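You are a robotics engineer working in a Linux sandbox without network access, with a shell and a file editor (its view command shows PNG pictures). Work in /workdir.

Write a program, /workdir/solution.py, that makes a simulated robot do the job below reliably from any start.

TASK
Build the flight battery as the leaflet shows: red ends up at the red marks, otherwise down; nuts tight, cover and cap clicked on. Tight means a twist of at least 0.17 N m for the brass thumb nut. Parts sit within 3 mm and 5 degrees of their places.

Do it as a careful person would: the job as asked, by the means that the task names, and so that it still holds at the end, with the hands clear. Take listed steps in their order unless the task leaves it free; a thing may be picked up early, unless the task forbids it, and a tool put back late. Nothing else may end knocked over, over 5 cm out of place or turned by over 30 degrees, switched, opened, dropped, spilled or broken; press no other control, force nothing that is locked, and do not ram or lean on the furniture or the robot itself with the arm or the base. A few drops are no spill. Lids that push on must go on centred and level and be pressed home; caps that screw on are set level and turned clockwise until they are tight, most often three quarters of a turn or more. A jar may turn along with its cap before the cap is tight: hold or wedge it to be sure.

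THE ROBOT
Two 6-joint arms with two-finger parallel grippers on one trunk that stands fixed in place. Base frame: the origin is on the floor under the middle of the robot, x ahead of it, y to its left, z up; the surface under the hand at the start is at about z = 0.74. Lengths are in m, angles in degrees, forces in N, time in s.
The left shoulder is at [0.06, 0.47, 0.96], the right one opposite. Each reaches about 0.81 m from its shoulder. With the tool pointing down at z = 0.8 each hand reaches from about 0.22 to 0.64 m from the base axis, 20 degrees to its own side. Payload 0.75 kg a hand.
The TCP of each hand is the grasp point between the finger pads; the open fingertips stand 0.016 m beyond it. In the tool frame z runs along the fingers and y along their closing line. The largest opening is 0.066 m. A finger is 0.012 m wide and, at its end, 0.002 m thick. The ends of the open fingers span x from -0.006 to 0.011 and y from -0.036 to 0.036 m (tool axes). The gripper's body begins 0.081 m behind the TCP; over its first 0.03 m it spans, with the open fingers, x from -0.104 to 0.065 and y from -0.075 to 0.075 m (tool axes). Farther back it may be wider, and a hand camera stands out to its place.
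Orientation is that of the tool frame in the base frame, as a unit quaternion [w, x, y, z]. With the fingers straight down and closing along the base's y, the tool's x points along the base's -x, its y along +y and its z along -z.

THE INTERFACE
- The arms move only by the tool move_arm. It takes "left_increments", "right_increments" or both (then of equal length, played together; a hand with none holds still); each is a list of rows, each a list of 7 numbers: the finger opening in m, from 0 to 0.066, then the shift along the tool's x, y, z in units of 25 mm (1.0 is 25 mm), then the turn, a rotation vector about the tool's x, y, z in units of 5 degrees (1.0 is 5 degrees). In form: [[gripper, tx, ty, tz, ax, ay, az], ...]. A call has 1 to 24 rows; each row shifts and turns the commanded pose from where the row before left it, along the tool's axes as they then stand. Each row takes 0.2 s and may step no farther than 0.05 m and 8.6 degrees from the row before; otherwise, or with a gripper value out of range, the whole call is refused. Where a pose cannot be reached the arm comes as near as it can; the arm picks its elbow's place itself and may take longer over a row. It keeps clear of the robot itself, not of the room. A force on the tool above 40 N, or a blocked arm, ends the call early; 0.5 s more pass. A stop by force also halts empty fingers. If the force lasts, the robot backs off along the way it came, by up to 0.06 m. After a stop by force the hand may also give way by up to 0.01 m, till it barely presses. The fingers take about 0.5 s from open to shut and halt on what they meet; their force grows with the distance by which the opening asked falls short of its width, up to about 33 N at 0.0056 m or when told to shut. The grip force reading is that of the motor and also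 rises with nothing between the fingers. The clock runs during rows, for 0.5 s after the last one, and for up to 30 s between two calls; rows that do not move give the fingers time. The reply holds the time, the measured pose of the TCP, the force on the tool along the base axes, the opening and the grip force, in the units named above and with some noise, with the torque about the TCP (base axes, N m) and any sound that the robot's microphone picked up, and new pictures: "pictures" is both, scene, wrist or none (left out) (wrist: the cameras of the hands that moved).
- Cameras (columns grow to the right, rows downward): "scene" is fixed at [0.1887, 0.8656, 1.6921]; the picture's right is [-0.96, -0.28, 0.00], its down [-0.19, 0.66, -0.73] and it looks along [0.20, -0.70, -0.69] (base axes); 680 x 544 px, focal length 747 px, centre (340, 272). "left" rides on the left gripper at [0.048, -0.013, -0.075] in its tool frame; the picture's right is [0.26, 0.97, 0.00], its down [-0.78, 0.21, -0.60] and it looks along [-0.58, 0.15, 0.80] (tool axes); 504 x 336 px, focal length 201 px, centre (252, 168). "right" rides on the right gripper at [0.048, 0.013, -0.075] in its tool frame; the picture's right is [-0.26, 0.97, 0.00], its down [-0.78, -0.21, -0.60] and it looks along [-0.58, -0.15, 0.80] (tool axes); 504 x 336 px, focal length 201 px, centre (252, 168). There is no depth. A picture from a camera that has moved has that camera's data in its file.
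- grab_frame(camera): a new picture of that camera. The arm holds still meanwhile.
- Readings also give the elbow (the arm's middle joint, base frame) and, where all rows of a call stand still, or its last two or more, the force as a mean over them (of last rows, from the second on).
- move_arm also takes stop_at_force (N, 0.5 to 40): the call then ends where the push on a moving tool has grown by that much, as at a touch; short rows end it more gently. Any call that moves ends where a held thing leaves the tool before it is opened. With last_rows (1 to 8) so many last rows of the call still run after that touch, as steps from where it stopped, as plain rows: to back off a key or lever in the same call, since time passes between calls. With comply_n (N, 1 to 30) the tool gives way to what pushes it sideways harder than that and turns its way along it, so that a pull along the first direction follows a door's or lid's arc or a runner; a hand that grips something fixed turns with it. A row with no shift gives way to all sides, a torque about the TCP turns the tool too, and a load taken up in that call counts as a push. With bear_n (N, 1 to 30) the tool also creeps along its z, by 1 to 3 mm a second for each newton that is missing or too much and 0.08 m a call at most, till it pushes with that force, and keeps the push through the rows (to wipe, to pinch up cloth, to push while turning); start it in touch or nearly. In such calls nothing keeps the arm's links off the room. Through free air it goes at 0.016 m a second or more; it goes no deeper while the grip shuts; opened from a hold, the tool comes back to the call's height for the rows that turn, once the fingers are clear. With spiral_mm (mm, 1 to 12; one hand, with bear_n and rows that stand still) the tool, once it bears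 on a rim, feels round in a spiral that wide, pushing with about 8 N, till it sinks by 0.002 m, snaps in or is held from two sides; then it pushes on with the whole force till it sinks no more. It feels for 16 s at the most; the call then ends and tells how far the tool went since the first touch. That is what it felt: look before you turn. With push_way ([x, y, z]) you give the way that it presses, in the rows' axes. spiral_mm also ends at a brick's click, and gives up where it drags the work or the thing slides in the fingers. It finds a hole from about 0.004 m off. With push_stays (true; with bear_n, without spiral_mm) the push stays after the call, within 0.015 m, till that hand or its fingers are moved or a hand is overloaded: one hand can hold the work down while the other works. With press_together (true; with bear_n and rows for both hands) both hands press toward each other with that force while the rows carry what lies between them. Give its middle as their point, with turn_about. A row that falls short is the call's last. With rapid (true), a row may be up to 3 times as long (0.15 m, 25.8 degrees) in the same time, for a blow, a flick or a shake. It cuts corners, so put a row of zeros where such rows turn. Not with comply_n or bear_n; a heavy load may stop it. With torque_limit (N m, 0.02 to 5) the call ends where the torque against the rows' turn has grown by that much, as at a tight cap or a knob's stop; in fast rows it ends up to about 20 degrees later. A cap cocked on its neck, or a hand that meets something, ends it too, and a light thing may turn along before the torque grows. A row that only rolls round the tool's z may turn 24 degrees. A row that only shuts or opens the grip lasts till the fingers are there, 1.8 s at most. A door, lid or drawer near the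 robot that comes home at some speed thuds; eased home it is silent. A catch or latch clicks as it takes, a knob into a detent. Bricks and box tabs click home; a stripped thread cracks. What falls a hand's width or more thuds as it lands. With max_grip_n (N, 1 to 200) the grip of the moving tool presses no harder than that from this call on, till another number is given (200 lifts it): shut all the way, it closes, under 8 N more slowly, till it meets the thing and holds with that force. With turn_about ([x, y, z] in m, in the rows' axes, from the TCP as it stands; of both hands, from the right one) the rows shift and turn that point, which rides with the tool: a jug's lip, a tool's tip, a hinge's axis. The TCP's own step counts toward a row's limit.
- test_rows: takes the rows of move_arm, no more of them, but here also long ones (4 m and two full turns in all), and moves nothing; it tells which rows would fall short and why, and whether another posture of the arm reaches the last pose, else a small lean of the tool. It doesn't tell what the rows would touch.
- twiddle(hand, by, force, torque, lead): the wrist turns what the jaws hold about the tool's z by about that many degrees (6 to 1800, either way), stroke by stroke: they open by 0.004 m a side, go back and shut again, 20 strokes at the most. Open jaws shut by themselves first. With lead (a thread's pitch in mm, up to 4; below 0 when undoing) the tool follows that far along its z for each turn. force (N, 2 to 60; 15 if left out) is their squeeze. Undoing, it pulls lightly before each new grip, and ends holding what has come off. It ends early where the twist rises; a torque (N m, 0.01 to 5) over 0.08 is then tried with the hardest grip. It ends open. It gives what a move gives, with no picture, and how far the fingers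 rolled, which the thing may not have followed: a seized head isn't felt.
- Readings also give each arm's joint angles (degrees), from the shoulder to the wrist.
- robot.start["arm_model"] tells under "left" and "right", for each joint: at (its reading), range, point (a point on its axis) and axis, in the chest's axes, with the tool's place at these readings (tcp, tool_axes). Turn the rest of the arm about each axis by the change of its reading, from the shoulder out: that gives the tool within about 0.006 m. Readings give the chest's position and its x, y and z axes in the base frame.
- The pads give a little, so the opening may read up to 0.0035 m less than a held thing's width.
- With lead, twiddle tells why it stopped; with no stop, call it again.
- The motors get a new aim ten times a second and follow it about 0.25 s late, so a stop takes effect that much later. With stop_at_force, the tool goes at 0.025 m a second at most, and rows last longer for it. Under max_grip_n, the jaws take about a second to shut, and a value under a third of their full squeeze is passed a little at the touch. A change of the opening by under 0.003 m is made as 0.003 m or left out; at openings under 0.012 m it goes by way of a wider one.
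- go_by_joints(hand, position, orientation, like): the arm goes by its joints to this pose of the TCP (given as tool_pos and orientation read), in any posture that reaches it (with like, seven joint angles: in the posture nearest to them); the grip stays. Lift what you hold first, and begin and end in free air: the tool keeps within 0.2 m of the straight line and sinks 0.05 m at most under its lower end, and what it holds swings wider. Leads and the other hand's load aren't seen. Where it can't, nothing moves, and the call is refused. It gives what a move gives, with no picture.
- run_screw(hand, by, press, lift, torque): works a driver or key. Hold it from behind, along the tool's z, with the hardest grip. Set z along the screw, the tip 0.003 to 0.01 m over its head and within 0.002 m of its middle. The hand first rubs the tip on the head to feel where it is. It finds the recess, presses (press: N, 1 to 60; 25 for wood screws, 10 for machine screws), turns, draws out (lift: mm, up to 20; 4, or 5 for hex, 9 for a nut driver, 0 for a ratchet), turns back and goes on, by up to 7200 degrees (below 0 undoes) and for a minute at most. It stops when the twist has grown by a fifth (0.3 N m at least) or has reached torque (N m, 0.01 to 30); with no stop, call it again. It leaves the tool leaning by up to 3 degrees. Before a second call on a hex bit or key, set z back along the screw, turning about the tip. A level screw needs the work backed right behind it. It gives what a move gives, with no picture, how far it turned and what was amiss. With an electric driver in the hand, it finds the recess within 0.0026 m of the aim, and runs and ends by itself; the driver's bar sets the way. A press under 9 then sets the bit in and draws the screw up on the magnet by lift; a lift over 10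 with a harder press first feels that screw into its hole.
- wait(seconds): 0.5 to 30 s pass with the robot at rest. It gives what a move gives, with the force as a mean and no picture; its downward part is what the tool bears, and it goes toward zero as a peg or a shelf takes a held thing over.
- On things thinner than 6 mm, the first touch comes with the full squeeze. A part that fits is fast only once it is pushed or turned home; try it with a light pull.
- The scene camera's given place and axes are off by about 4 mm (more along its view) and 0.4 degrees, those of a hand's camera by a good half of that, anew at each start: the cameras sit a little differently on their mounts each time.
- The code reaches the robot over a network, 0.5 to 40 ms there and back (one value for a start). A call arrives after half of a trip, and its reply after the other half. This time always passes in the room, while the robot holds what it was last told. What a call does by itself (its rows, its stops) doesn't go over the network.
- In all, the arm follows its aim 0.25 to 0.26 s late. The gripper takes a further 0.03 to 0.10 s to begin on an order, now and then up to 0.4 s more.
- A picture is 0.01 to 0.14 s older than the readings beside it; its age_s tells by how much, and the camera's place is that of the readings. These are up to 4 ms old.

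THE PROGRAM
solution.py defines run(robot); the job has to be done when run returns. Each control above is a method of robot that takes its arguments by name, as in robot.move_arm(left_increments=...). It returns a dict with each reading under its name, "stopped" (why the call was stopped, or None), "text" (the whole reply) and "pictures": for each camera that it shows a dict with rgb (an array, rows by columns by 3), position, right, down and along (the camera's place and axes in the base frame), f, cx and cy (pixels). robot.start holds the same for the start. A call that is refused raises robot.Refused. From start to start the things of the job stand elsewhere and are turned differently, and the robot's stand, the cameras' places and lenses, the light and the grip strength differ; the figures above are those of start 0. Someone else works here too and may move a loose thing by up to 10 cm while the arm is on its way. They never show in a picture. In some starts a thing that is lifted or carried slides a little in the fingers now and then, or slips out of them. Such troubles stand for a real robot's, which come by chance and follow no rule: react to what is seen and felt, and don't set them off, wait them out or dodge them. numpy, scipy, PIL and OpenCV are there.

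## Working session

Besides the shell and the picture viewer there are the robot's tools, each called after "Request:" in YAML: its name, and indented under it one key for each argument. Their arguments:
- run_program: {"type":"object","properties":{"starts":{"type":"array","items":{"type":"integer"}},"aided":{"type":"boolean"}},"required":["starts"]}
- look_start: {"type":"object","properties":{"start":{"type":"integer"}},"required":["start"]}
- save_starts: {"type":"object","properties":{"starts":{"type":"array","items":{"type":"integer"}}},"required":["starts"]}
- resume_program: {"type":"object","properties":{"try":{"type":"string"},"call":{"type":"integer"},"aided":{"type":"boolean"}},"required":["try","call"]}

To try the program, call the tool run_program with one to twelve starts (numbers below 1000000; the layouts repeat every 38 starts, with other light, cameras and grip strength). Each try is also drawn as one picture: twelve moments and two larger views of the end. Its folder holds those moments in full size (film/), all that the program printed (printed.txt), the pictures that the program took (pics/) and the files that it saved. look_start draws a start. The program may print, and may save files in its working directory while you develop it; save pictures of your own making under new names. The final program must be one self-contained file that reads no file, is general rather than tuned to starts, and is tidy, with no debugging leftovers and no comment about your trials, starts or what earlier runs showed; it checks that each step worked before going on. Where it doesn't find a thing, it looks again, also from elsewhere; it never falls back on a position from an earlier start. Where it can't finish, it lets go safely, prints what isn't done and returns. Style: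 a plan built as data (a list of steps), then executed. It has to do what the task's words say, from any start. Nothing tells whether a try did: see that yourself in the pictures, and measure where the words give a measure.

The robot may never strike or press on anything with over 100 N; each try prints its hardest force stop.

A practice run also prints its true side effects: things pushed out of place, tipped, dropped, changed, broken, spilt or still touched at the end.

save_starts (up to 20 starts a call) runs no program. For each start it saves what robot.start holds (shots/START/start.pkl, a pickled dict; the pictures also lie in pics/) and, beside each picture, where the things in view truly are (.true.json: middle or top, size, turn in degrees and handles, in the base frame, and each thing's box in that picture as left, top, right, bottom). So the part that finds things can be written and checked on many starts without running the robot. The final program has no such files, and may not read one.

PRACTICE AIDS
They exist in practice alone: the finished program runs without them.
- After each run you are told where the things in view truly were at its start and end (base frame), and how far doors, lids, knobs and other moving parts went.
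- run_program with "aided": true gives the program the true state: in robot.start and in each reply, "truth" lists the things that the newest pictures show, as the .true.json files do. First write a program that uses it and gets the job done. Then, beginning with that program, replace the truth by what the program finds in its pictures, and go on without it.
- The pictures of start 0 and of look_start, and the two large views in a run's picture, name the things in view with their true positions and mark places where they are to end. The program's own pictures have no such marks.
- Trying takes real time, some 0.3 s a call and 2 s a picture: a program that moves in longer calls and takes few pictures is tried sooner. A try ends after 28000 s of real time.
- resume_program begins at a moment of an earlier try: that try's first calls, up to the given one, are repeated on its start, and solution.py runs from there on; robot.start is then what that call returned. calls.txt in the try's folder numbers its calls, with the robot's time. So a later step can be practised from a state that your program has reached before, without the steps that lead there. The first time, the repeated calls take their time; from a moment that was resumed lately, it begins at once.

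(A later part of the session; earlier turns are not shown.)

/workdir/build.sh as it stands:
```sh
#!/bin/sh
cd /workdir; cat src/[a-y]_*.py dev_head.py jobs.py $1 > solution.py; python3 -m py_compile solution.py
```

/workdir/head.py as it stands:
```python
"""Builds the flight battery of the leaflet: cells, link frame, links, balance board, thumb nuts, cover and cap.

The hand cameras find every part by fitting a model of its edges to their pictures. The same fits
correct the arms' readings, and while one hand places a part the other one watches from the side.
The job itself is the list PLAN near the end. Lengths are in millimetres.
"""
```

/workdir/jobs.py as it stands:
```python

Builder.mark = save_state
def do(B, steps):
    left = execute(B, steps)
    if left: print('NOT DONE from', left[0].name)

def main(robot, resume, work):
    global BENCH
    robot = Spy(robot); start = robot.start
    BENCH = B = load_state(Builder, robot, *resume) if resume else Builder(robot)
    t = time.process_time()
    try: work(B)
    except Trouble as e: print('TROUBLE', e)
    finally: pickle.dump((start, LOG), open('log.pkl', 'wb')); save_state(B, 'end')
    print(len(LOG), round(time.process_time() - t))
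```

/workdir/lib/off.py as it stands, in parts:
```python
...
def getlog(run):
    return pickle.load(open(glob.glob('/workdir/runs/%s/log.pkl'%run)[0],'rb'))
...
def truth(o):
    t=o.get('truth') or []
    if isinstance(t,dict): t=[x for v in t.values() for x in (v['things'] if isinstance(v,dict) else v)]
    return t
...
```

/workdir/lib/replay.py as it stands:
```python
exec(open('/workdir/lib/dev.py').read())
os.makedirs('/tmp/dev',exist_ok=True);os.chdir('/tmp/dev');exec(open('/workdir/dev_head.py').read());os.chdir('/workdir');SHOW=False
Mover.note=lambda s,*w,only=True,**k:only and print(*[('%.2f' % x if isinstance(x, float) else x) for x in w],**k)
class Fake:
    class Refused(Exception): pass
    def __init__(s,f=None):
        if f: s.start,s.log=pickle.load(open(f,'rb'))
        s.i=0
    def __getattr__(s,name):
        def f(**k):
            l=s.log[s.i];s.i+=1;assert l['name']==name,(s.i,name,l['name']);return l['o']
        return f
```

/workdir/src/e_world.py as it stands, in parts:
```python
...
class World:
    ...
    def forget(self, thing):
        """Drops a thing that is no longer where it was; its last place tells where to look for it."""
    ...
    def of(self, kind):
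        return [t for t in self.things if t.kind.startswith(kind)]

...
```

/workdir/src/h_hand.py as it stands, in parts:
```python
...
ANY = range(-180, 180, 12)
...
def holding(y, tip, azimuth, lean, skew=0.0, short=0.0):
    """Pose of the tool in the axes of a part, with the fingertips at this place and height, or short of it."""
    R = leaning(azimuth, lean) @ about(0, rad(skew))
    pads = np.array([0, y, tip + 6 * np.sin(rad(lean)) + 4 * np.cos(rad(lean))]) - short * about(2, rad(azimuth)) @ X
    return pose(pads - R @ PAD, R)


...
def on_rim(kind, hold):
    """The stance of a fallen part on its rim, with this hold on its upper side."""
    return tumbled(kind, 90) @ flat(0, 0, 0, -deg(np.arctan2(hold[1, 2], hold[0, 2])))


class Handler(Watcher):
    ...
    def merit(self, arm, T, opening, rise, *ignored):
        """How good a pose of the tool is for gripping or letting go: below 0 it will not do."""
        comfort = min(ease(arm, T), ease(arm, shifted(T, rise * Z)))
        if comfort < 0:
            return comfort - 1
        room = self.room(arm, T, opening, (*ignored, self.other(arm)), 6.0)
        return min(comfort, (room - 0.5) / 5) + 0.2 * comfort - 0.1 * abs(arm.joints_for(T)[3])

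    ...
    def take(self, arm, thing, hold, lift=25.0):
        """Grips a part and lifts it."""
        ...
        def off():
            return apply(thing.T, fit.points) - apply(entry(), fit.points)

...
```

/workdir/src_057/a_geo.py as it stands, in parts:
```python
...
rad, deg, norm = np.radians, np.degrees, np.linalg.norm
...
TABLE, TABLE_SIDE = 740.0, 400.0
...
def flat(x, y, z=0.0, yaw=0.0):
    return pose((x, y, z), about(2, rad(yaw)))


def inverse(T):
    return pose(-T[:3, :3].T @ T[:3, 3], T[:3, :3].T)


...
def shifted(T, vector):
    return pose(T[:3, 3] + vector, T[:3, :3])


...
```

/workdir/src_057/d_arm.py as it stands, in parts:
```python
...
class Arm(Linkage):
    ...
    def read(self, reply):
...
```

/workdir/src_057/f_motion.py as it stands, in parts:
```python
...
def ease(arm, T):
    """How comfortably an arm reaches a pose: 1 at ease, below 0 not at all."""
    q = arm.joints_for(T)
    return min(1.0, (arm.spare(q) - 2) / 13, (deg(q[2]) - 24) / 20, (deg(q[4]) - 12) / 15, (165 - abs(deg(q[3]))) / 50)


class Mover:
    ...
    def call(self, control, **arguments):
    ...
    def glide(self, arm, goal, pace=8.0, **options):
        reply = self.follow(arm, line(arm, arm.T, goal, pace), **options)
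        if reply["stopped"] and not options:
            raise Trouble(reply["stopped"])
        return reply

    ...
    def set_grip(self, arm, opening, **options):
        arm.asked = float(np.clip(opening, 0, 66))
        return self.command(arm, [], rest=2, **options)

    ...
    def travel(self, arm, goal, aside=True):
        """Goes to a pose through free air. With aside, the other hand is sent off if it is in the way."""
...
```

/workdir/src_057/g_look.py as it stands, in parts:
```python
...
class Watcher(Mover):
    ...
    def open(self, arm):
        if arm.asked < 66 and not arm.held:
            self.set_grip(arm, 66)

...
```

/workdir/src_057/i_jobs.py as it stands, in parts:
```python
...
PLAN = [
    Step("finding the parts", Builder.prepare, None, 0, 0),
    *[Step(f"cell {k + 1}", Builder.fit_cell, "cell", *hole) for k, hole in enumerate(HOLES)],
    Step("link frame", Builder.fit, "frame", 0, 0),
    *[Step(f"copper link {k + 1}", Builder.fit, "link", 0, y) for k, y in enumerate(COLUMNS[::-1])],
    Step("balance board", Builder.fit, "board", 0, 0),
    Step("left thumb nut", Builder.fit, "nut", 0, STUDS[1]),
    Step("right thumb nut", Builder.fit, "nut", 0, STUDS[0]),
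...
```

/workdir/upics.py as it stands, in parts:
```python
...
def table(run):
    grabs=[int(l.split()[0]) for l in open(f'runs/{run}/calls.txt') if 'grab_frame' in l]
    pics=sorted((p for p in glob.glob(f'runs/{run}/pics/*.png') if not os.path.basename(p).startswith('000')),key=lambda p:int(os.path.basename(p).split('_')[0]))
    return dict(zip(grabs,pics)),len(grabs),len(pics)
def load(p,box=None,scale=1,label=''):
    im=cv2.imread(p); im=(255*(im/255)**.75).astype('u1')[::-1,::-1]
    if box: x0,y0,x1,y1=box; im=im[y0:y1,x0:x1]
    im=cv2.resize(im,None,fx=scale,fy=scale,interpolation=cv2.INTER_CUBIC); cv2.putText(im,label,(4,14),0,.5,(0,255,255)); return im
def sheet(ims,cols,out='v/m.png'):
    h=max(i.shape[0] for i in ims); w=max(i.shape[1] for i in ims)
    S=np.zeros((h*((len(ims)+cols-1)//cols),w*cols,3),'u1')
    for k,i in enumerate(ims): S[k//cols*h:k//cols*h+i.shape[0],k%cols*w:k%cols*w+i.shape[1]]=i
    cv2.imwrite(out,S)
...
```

View /workdir/runs/057_start241/film.png

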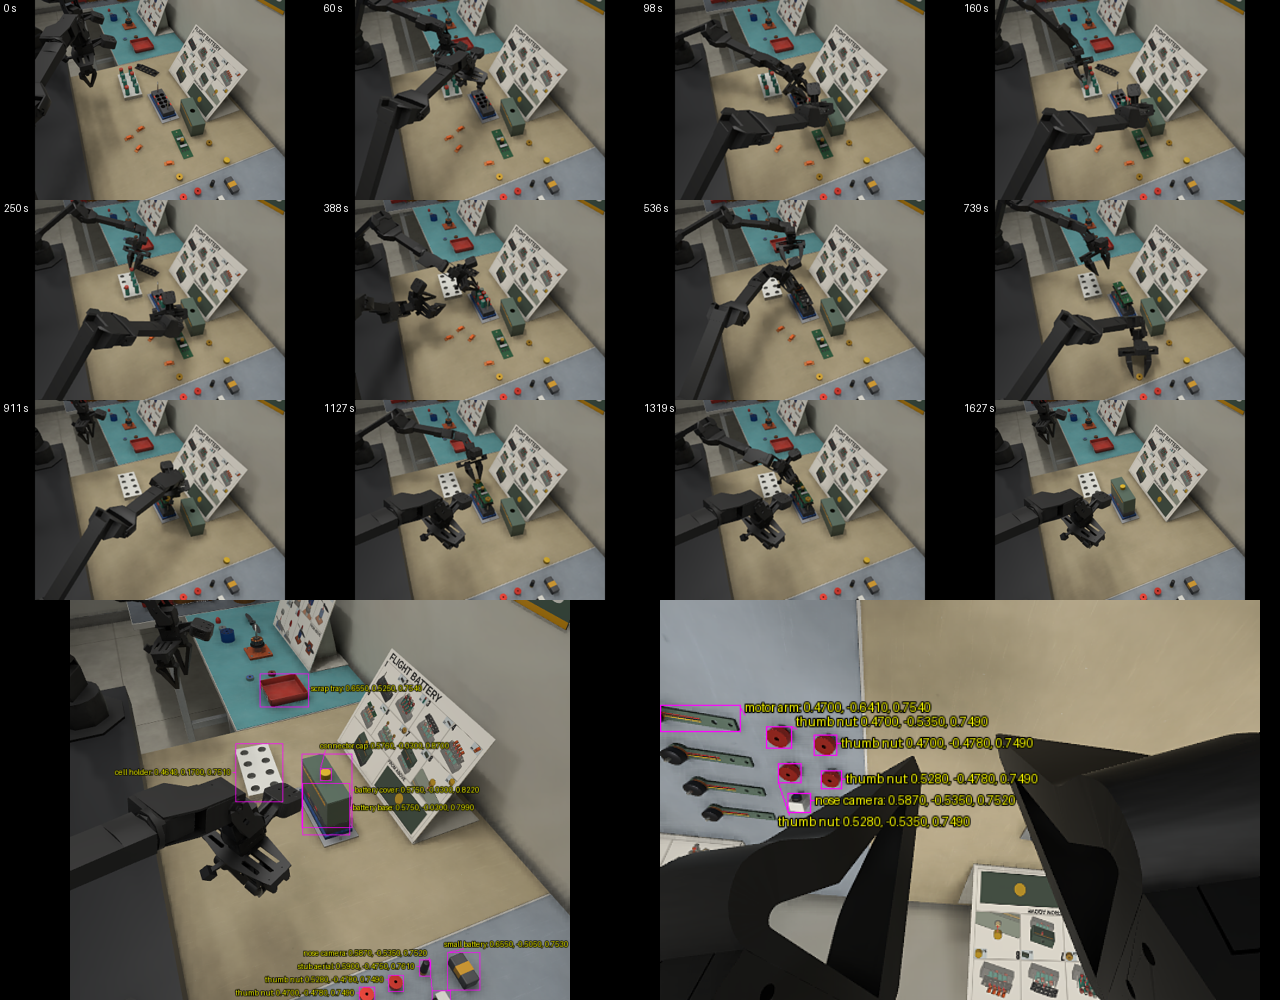

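```bash
cd /workdir && cat > inside.py <<'EOF'
"""Crops of the pack after the cells, after the links and after the nuts, from unaided tries."""
import sys,json,itertools,numpy as np,cv2
from upics import table,sheet
def crop(p,point,half,label):
    c=json.load(open(p[:-4]+'.json')); d=np.array(point)-c['position']; z=d@c['along']
    u=np.array([c['cx']+c['f']*(d@c['right'])/z,c['cy']+c['f']*(d@c['down'])/z]); h=int(c['f']*half/z)
    im=np.pad(cv2.imread(p),((300,300),(300,300),(0,0))); x,y=(u+300).astype(int)
    im=cv2.resize(im[y-h:y+h,x-h:x+h],(212,212),interpolation=cv2.INTER_CUBIC)[::-1,::-1]
    im=np.ascontiguousarray((255*(im/255)**.7).astype('u1')); cv2.putText(im,label,(3,13),0,.45,(0,255,255)); return im
ims=[]
for run in sys.argv[1:]:
    T,_,_=table(run); ns=sorted(T); side={n:T[n].split('_')[-1][:-4] for n in ns}
    paired={n for n in ns if (n+1 in T and side[n+1]!=side[n]) or (n-1 in T and side[n-1]!=side[n])}
    pos={n:json.load(open(T[n][:-4]+'.json'))['position'] for n in ns}
    groups=[list(g) for k,g in itertools.groupby([n for n in ns if n>min(paired)],key=lambda n:n in paired) if not k]
    def low(g,s): return len([n for n in g if side[n]==s])>=3 and min(pos[n][2] for n in g if side[n]==s)<.875
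    lefts=[g for g in groups if low(g,'left')]; frame=lefts[7]
    rights=[g for g in groups if g[0]>frame[-1] and low(g,'right')]
    def before(n,s): return max(m for m in paired if m<n and side[m]==s)
    long=max(groups,key=len)
    gauge=[n for n in long if side[n]=='right' and np.hypot(pos[n][0]-.575,pos[n][1]+.093)<.115 and pos[n][2]>.9]
    k=max(n for n in gauge if n<long[-3])
    ims+=[crop(T[before(frame[0],'right')],(.575,-.03,.797),.075,run[9:]+' cells'),
          crop(T[before(rights[4][0],'left')],(.575,-.03,.82),.075,'links'),
          crop(T[before(min(n for n in paired if n>long[-1])+2,'left')],(.575,-.03,.835),.095,'nuts')]
sheet(ims,6)
EOF
python3 inside.py 057_start{230,231,232,233,234,235,236,237,238,239,240,241}
```

```text
(no output)
```

View /workdir/v/m.png

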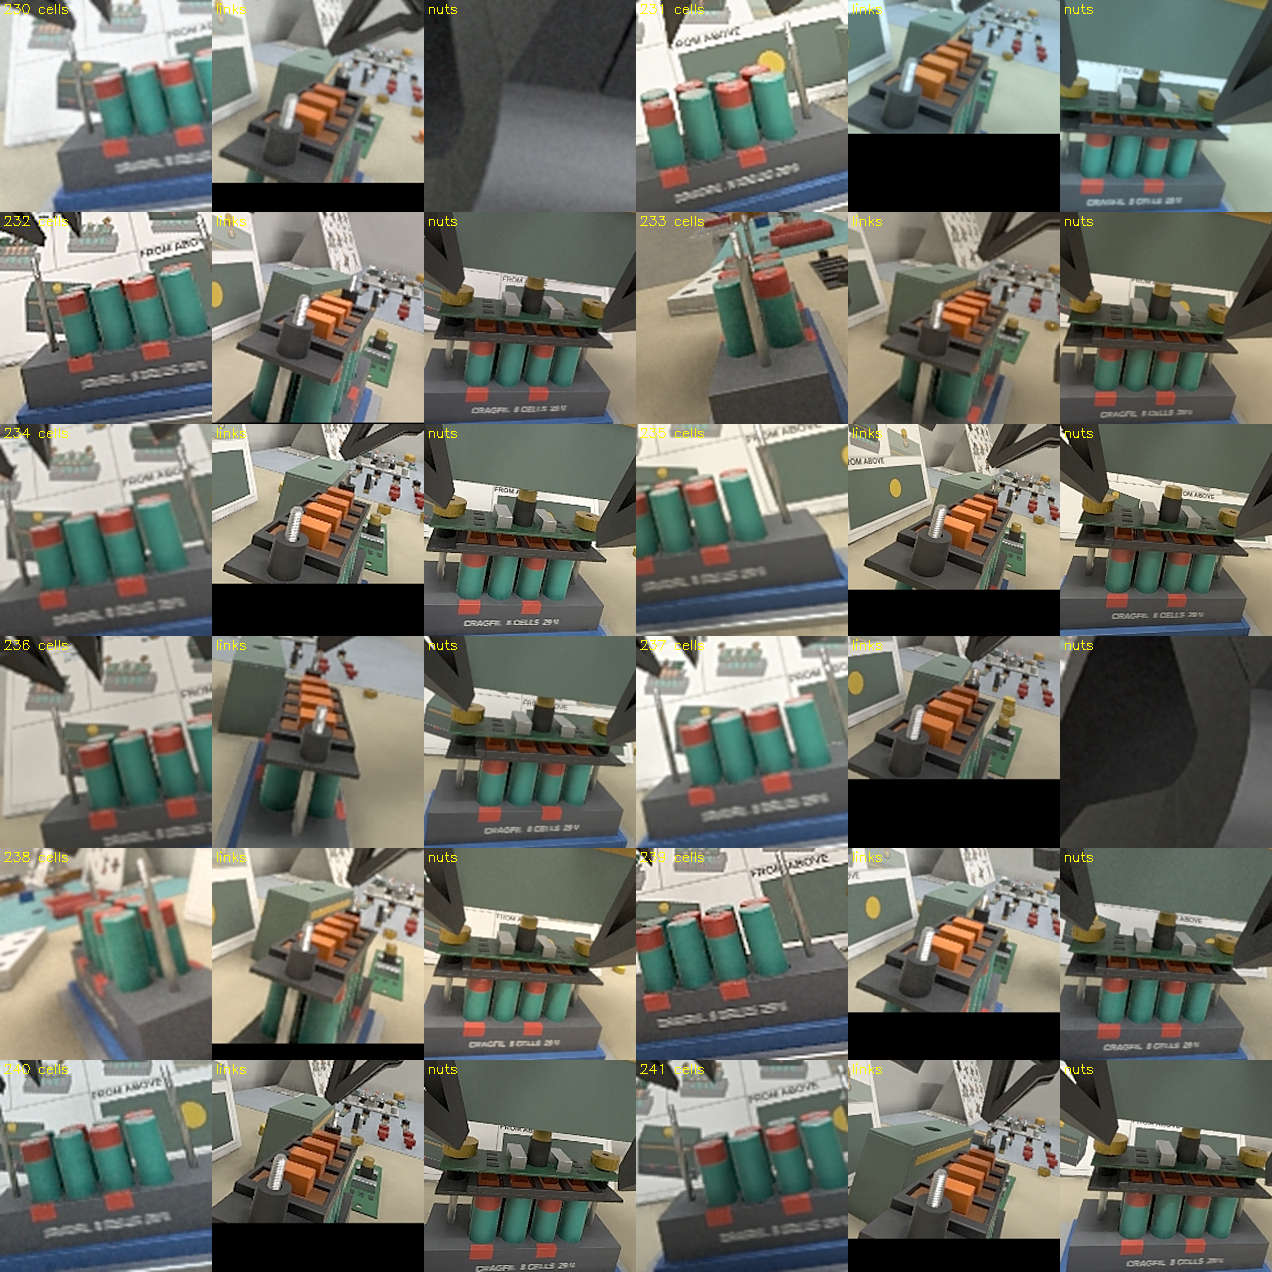

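```bash
cd /workdir && N=$(grep "STATE balance board" runs/050_start96/notes.txt | cut -d' ' -f1); echo $N; cat > drop4.py <<EOF
def work(B):
    W, arm = B.world, B.right
    thing = min(W.of('nut'), key=lambda t: norm(t.T[:3, 3] - arm.shoulder))
    hold = max((holding(0, 5, az, 55) for az in ANY), key=lambda h: B.merit(arm, thing.T @ h, 40, 35, thing))
    spots = [flat(x, y, TABLE, yaw) @ on_rim('nut', hold) for x in (470, 500) for y in (-230, -260) for yaw in range(0, 360, 20)]
    spot = max(spots, key=lambda T: min(ease(arm, T @ hold), ease(arm, shifted(T, 60 * Z) @ hold)))
    B.take(arm, thing, hold)
    B.travel(arm, shifted(spot, 25 * Z) @ inverse(thing.rest))
    W.forget(thing); B.set_grip(arm, 36); B.call('wait', seconds=3); B.glide(arm, shifted(arm.T, 25 * Z), 6)
    do(B, PLAN[[s.name for s in PLAN].index('left thumb nut'):])
def run(robot): main(robot, ('050_start96', $N), work)
EOF
./build.sh drop4.py
```

```text
483
```

Request:
resume_program:
  try: "050_start96"
  call: 483
  aided: true

```text
start 96: the program ran to its end; ended at 1675 s after 522 calls; force stops 1, the hardest at 40 N; side effects: none; picture: runs/058_start96/film.png
truly, at the start (base frame, m): round cell middle [0.527, 0.294, 0.781], turned 95.0 degrees; round cell middle [0.577, 0.298, 0.781], turned 95.0 degrees; round cell middle [0.531, 0.244, 0.781], turned 95.0 degrees; round cell middle [0.581, 0.249, 0.781], turned 95.0 degrees; round cell middle [0.536, 0.194, 0.781], turned 95.0 degrees; round cell middle [0.586, 0.199, 0.781], turned 95.0 degrees; round cell middle [0.541, 0.144, 0.781], turned 95.0 degrees; round cell middle [0.591, 0.149, 0.781], turned 95.0 degrees; link frame middle [0.659, 0.22, 0.748], turned -89.0 degrees; copper link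 middle [0.417, -0.116, 0.746], turned -94.0 degrees; copper link middle [0.474, -0.216, 0.746], turned -86.0 degrees; copper link middle [0.396, -0.279, 0.746], turned -65.0 degrees; copper link middle [0.483, -0.365, 0.746], turned -62.0 degrees; balance board middle [0.546, -0.268, 0.756], turned -88.0 degrees; brass thumb nut middle [0.521, -0.416, 0.747], turned -119.0 degrees; brass thumb nut middle [0.617, -0.363, 0.747], turned -94.0 degrees
truly, at the end (base frame, m): balance board middle [0.575, -0.03, 0.854], turned -90.0 degrees; battery cover middle [0.573, -0.032, 0.825], turned -90.0 degrees; connector cap middle [0.721, -0.355, 0.747], turned -90.0 degrees; battery base middle [0.574, -0.031, 0.799], turned -90.0 degrees; battery leaflet middle [0.81, 0.066, 0.873], turned -92.0 degrees; cell holder middle [0.559, 0.221, 0.751], turned -85.0 degrees; scrap tray middle [0.655, 0.525, 0.754], turned -90.0 degrees
clicking the cover on: the cover does not click
clicking the cover on: the cover does not click
clicking the cover on: the cover does not click
clicking the cover on: the cover does not click
clicking the cover on: the cover does not click
clicking the cover on: the cover does not click
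NOT DONE from clicking the cover on
522 31
```

```bash
cd /workdir && cp v/final_057.py solution.py && grep -n "stance\|turn over\|STATE\|HEARD\|TROUBLE" runs/058_start96/notes.txt | grep -v "torque" | sed 's/[0-9]* stance //g' | cut -c1-200 | head -50; echo; grep "gauge" runs/058_start96/notes.txt | tail -5 | cut -c1-140;  awk '/STATE tightening the right nut/{f=1} f' runs/058_start96/notes.txt | grep -v "settle" | cut -c1-230 | head -40
```

```text
10:0 0.22 0.32 | 41 0.29 0.26 | 90 0.87 0.91 | 180 0.33 0.35 | 510 rests 90 [ 502.02 -230.69  752.17] [-0.17  0.99 -0.01]
11:510 turn over 60.00 [ 0.09 -0.49 -0.87] [ 490. -240.  740.] [ 0.56 -0.66 -0.5 ]
23:0 0.97 0.97 | 41 0.65 0.78 | 90 0.73 0.39 | 180 0.83 0.86 | 536 rests 0 [ 490.69 -238.56  739.45] [0.01 0.01 1.  ]
33:547 STATE lifted
40:556 STATE lowered
42:560 STATE left thumb nut
52:573 STATE lifted
62:584 STATE lowered
64:588 STATE right thumb nut
111:686 STATE running the right nut down
188:840 STATE tightening the left nut
202:867 STATE tightening the right nut
225:898 STATE lifted
250:931 STATE lowered
252:935 STATE cover
261:948 TROUBLE clicking the cover on the cover does not click
270:959 TROUBLE clicking the cover on the cover does not click
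279:971 TROUBLE clicking the cover on the cover does not click
286:980 HEARD None stopped in row 4 (right hand): the force on the tool passed its limit at 40 N (the readings are from after the stop); the commanded pose is now the measured one
289:982 TROUBLE clicking the cover on the cover does not click
298:994 TROUBLE clicking the cover on the cover does not click
307:1005 TROUBLE clicking the cover on the cover does not click
308:1005 STATE end

829 gauge 0.70 [ 1.16 63.47 91.85] [ 0.31 -0.41 91.6 ]
840 gauge 0.60 [ 1.07 63.62 91.19] [ 0.32 -0.46 91.6 ]
847 gauge 0.94 [  0.63 -62.05  92.43] [ 0.55 -0.33 91.66]
849 gauge 0.83 [  0.58 -62.2   92.92] [ 0.64 -0.62 91.74]
867 gauge 0.95 [  0.6  -62.15  92.32] [ 0.69 -0.75 91.77]
867 STATE tightening the right nut
867 choose cover -1.69
867 fetch cover right 0.58
867 to [ 610. -270.  740.] -3.94
871 seen 0.96 [ 644.98 -228.03  739.93]
875 dipped [-1.63 -0.23 -7.68]
877 at grip 0.93 [ 0.59  0.32  0.52 -0.   -0.    0.01]
878 shut 59.20 [-0.01  0.21 -1.7   0.    0.    0.  ]
881 cover 1.00 [True, None] 0.88 None [-0.24 10.94 -0.91] [-8.88 -0.1   0.28]
883 lower [1.84 1.   4.77] [ 0.15 -0.37 -0.02]
884 lower [ 0.17 -0.17  0.17] [-0.2  -0.05  0.14]
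886 hold 1.00 [  0.  -20.   65.2] 53.00
889 seen 0.97 [ 609.87 -269.95  739.98]
894 dipped [-0.1   0.83 -7.93]
896 at grip 0.69 [ 0.5  -0.29  0.56 -0.   -0.   -0.  ]
897 shut 57.20 [ 0.4  -0.09  0.56 -0.   -0.01  0.01]
898 STATE lifted
901 post [483.98   4.7  891.69] [398.9   28.68 910.3 ] 0.63 0.93
904 watch right base None; 904 watch left base 0.92; 904 cover 1.00 [False, True] 0.47 0.99 [0.57 1.37 0.44] [-0.42 -0.12  1.3 ]
907 watch right base None; 907 watch left base 0.93; 907 cover 0.00 [False, True] 0.51 0.96 [-0.1  -0.43  0.18] [ 0.11 -0.04 -0.08]
909 feel [ -5.16  -1.69 -12.44] [-0.24  1.72  0.12]
911 watch right base None; 911 watch left base 0.87; 911 cover 1.00 [False, True] 0.48 0.96 [ 0.16 -0.28 -0.18] [ 0.06  0.04 -0.1 ]
911 depths 1 [ -4.68  -1.91 -12.51  -4.84  -1.91 -12.82  -4.53  -1.91 -12.19]
914 watch right base None; 914 watch left base 0.92; 914 cover 1.00 [False, True] 0.49 0.99 [0.21 0.53 0.1 ] [-0.49  0.02  0.24]
917 watch right base None; 917 watch left base 0.93; 917 cover 0.00 [False, True] 0.49 0.95 [-0.08 -0.13  0.1 ] [0.   0.07 0.12]
918 feel [-0.73 -0.47 -8.74] [-0.51  0.38  0.14]
920 watch right base None; 920 watch left base 0.92; 920 cover 1.00 [False, True] 0.48 1.00 [ 0.19 -0.55  0.21] [ 0.32 -0.14 -0.22]
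920 depths 1 [-0.08 -0.38 -8.98 -0.12 -0.38 -9.38 -0.05 -0.38 -8.57]
921 lower [ 0.98 -0.22 52.54] [-0.07  0.09 -0.09]
922 lower [ 1.6   0.14 46.43] [-0.1  -0.25  0.03]
923 lower [ 2.63  1.37 44.79] [ 0.44 -0.43 -0.21]
924 lower [ 2.92  2.84 44.63] [ 0.93 -0.67 -0.21]
926 lower [ 1.54 -0.34 28.21] [-0.12 -0.21 -0.02]
927 lower [ 1.89 -0.13 23.42] [ 0.11 -0.34 -0.06]
928 lower [ 0.83 -0.57 16.99] [ 0.01 -0.38 -0.17]
929 lower [ 0.32  0.32 12.83] [ 0.16 -0.19  0.21]
930 lower [ 1.04 -0.07  7.9 ] [ 0.1  -0.48  0.25]
931 lower [ 0.39 -0.7   0.26] [-0.19 -0.14  0.05]
931 STATE lowered
935 seated cover [True, True] 0.91 0.61 [-0.66 -0.28  3.12 -1.23 -0.29  3.25 -0.08 -0.28  3.  ] [ 0.11 -0.53  0.52]
```

```bash
cd /workdir && awk '/STATE cover/{f=1} f' runs/058_start96/notes.txt | cut -c1-250 | head -22; echo ...; for r in 050_start96 050_start95 050_start97 049_start83; do echo "== $r"; awk '/STATE tightening the right nut/{f=1} f' runs/$r/notes.txt | grep "seated cover\|press\|touch\|after" | cut -c1-200 | head -9; done; python3 - <<'EOF'
exec(open('/workdir/lib/off.py').read())
start,L=getlog('058_start96')
for n,l in enumerate(L):
    if l['name']=='grab_frame' and n>445:
        print(n+484,[(t['name'][:9],t['centre'],t['yaw'],t['tilt']) for t in truth(l['o']) if t['name'] in('battery cover','battery base')])
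EOF
```

```text
935 STATE cover
940 settle 0 -4.85 940 [-0.67  1.32  0.    0.31 -0.13  0.18]
941 touch [ 0.68 -1.71  0.34]
942 press 5.60 [573.48 -32.05 882.38] [ 6.9  6.  11.3] [ 0.17  0.29  0.68 -0.12 -0.05  0.49] {'stopped': None} []
943 press 11.20 [573.38 -32.36 882.37] [-4.6 -3.3 13.9] [0.08 0.39 0.42 0.17 0.3  0.2 ] {'stopped': None} []
944 press 16.80 [573.19 -32.76 882.27] [ 5.6  4.4 19.9] [0.07 0.34 0.5  0.19 0.36 0.28] {'stopped': None} []
945 press 22.40 [572.5  -33.17 882.07] [15.2 13.5 23.7] [0.09 0.33 0.48 0.15 0.65 0.2 ] {'stopped': None} []
946 press 28.00 [571.7  -33.48 882.46] [-3.9 -1.1 25.3] [0.08 0.26 0.47 0.26 0.96 0.06] {'stopped': None} []
947 after [-0.9  -3.54  0.43]
948 TROUBLE clicking the cover on the cover does not click
951 settle 0 -3.39 951 [ 0.43 -0.38  0.    0.18 -0.45  0.16]
952 touch [-0.07  0.59  0.4 ]
953 press 5.60 [572.73 -29.86 882.63] [-3.2 -2.1  9.1] [ 0.26  0.26  0.14 -0.02  0.18 -0.13] {'stopped': None} []
954 press 11.20 [572.73 -29.99 882.52] [ 7.8  6.6 16.2] [ 0.26  0.63 -0.68 -0.06  1.01 -0.07] {'stopped': None} []
955 press 16.80 [572.33 -29.98 882.52] [-3.3 -2.  17.8] [ 0.26  0.52 -0.46  0.02  0.9  -0.36] {'stopped': None} []
956 press 22.40 [572.04 -30.29 882.52] [-4.  -1.6 22. ] [ 0.25  0.5  -0.47  0.05  1.06 -0.33] {'stopped': None} []
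957 press 28.00 [571.84 -30.79 882.42] [ 8.7  8.2 28.6] [ 0.24  0.49 -0.48 -0.01  1.23 -0.43] {'stopped': None} []
958 after [-0.66 -0.45  0.29]
959 TROUBLE clicking the cover on the cover does not click
963 settle 0 -4.06 963 [ 0.22  0.19  0.    0.42 -0.12  0.23]
964 touch [-1.07  0.29  0.55]
965 press 5.60 [571.83 -29.73 882.6 ] [ 7.8  6.  12.6] [-0.12  0.05  0.95 -0.19 -0.4   0.02] {'stopped': None} []
...
== 050_start96
933 seated cover [True, False] 0.98 0.53 [-0.18 -0.13  1.67 -0.74 -0.13  2.02  0.38 -0.13  1.33] [0.31 0.68 0.51]
939 touch [-0.39  0.5   0.14]
940 press 5.60 [572.95 -29.85 880.82] [-5.2 -3.4  7.4] [0.26 0.38 0.47 0.08 0.06 0.2 ] {'stopped': None} []
941 press 11.20 [571.96 -30.37 880.31] [-4.7 -2.3 11.9] [0.27 0.52 0.14 0.1  0.75 0.15] {'stopped': None} []
942 press 16.80 [572.06 -30.47 879.71] [-4.6 -2.6 17. ] [ 0.24  0.53  0.23  0.17  0.63 -0.06] {'stopped': None, 'heard': 'snap'} ['heard: snap']
943 after [-1.37 -0.71 -0.88]
946 seated cover [False, True] 0.54 0.86 [-0.17 -0.29  0.86 -0.3  -0.3   0.83 -0.05 -0.29  0.89] [-0.02  0.39  0.12]
970 press 4.00 [571.77 -31.12 886.12] [-8.2 -6.4  4.4] [-0.08  0.71  0.23  0.27  0.37  0.05] {'stopped': None} []
971 press 8.00 [571.76 -30.81 885.21] [1.4 1.8 8.5] [-0.09  0.79  0.26  0.42  0.22 -0.03] {'stopped': None, 'heard': 'snap'} ['heard: snap']
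== 050_start95
982 seated cover [True, True] 0.96 0.73 [ 0.36 -0.23  1.44  0.28 -0.23  1.31  0.44 -0.23  1.57] [-0.12  0.39  0.07]
988 touch [ 0.28 -0.63  0.13]
989 press 5.60 [577.55 -35.82 880.35] [ 5.1  5.3 11.6] [ 0.18  0.37  0.25 -0.    0.15  0.27] {'stopped': None} []
990 press 11.20 [576.66 -36.43 879.54] [ 5.5  5.5 16.3] [ 0.19  0.38  0.27 -0.01  0.47  0.28] {'stopped': None} []
991 press 16.80 [576.26 -36.62 879.05] [-1.4 -1.6 17.5] [ 0.23  0.29  0.52 -0.13  0.35  0.25] {'stopped': None, 'heard': 'snap'} ['heard: snap']
992 after [-1.12 -1.42 -0.87]
995 seated cover [True, True] 0.69 0.99 [ 0.14 -0.25  0.71  0.11 -0.25  0.62  0.16 -0.25  0.8 ] [-0.08  0.25  0.02]
1019 press 4.00 [575.66 -37.11 884.98] [4.1 3.8 7.2] [ 0.28  0.45  0.83 -0.18 -0.19  0.68] {'stopped': None} []
1020 press 8.00 [575.18 -36.93 884.26] [ 8.4  7.2 10.8] [ 0.26  0.53  0.75  0.12 -0.04  0.5 ] {'stopped': None, 'heard': 'snap'} ['heard: snap']
== 050_start97
938 seated cover [True, True] 0.94 0.82 [ 0.26 -0.1   1.68 -0.17 -0.1   1.68  0.69 -0.11  1.69] [-0.01  0.01  0.39]
944 touch [-0.42  0.01 -0.  ]
945 press 5.60 [573.94 -38.86 880.88] [-9.5 -7.2  7.1] [ 0.3   0.26  0.73 -0.14 -0.04  0.59] {'stopped': None} []
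946 press 11.20 [573.85 -39.1  880.39] [11.3 10.  15.7] [ 0.3   0.47  0.33 -0.19  0.42  0.66] {'stopped': None} []
947 press 16.80 [573.15 -38.72 879.6 ] [ 3.7  4.8 17.2] [ 0.34  0.61  0.14 -0.07  0.68  0.54] {'stopped': None, 'heard': 'snap'} ['heard: snap']
948 after [-1.42 -0.97 -0.98]
951 seated cover [False, True] 0.50 0.98 [-0.07 -0.35  0.71 -0.31 -0.34  0.52  0.17 -0.35  0.9 ] [-0.17  0.24  0.22]
976 press 4.00 [573.06 -40.14 885.46] [10.2  8.9  7.3] [ 0.2   0.54  0.72  0.29 -0.42  0.16] {'stopped': None} []
977 press 8.00 [572.26 -40.47 884.57] [0.6 0.1 7.3] [ 0.2   0.59  0.65  0.41 -0.05 -0.03] {'stopped': None, 'heard': 'snap'} ['heard: snap']
== 049_start83
903 seated cover [True, True] 0.98 0.61 [-0.25  0.56  1.76 -0.75  0.56  2.    0.25  0.56  1.51] [0.22 0.49 0.45]
909 touch [-0.23 -1.11 -0.3 ]
910 press 5.60 [576.59 -29.51 880.12] [-11.3 -10.4   7. ] [ 0.23  0.81  0.03 -0.12  0.78  0.19] {'stopped': None} []
911 press 11.20 [576.06 -30.14 879.45] [-6.5 -6.  12.3] [ 0.17  0.9  -0.11  0.06  1.17  0.1 ] {'stopped': None} []
912 press 16.80 [576.45 -30.1  878.97] [-5.9 -4.7 17.1] [ 0.12  1.17 -0.58  0.18  1.47 -0.12] {'stopped': None, 'heard': 'snap'} ['heard: snap']
913 after [-0.96 -1.91 -1.43]
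916 seated cover [True, True] 0.74 0.98 [ 0.07 -0.14  0.67 -0.14 -0.14  0.48  0.29 -0.14  0.86] [-0.17  0.44  0.19]
940 press 4.00 [576.39 -30.5  882.96] [-5.3 -2.5  4.8] [ 0.27  0.43  0.75  0.01 -0.07 -0.09] {'stopped': None} []
941 press 8.00 [575.54 -30.04 882.4 ] [-4.6 -3.3  7.4] [ 0.39  0.52  0.6  -0.23  0.19 -0.18] {'stopped': None, 'heard': 'snap'} ['heard: snap']
934 []
935 []
```

```bash
cd /workdir && cmp solution.py v/final_057.py && echo same && wc -l src/*.py solution.py && cat build.sh && cat final.py
```

```text
same
   227 src/a_geo.py
   123 src/b_parts.py
   253 src/c_view.py
   129 src/d_arm.py
   216 src/e_world.py
   224 src/f_motion.py
   253 src/g_look.py
   366 src/h_hand.py
   291 src/i_jobs.py
  2052 solution.py
  4134 total
#!/bin/sh
cd /workdir; cat src/[a-y]_*.py dev_head.py jobs.py $1 > solution.py; python3 -m py_compile solution.py
"""Joins the sources without the development statements."""
import ast, glob, sys
text = ''.join(open(f).read() for f in sorted(glob.glob('/workdir/src/[a-y]_*.py')))
lines = text.split('\n'); drop = {k for k, l in enumerate(lines) if l.endswith('# dev')}
for node in ast.walk(ast.parse(text)):
    if isinstance(node, ast.Expr) and isinstance(node.value, ast.Call) and getattr(node.value.func, 'attr', '') in ('note', 'mark'):
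        drop |= set(range(node.lineno - 1, node.end_lineno))
out = open('/workdir/head.py').read() + '\n'.join(l for k, l in enumerate(lines) if k not in drop) + open('/workdir/tail.py').read()
compile(out, 'solution.py', 'exec')
open(sys.argv[1] if len(sys.argv) > 1 else '/workdir/solution.py', 'w').write(out)
for k, l in enumerate(out.split('\n'), 1):
    if len(l) > 120: print('long', k, len(l), l.strip()[:70])
tree = ast.parse(out)
names = [n.id for n in ast.walk(tree) if isinstance(n, ast.Name) and isinstance(n.ctx, ast.Load)] + [n.attr for n in ast.walk(tree) if isinstance(n, ast.Attribute) and isinstance(n.ctx, ast.Load)]
for n in ast.walk(tree):
    if isinstance(n, ast.FunctionDef):
        if n.name not in names and not n.name.startswith('__') and n.name != 'run': print('unused function', n.name)
        loads = {m.id for m in ast.walk(n) if isinstance(m, ast.Name) and isinstance(m.ctx, ast.Load)}
        stores = {m.id for m in ast.walk(n) if isinstance(m, ast.Name) and isinstance(m.ctx, ast.Store)} | {a.arg for a in n.args.args}
        if stores - loads - {'_', 'self'}: print('unused in', n.name, stores - loads - {'_', 'self'})
    if isinstance(n, ast.Attribute) and isinstance(n.ctx, ast.Store) and n.attr not in names: print('unused attribute', n.attr)
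for n in tree.body:
    if isinstance(n, ast.Assign):
        for m in ast.walk(n.targets[0]):
            if isinstance(m, ast.Name) and m.id not in names: print('unused constant', m.id)
```

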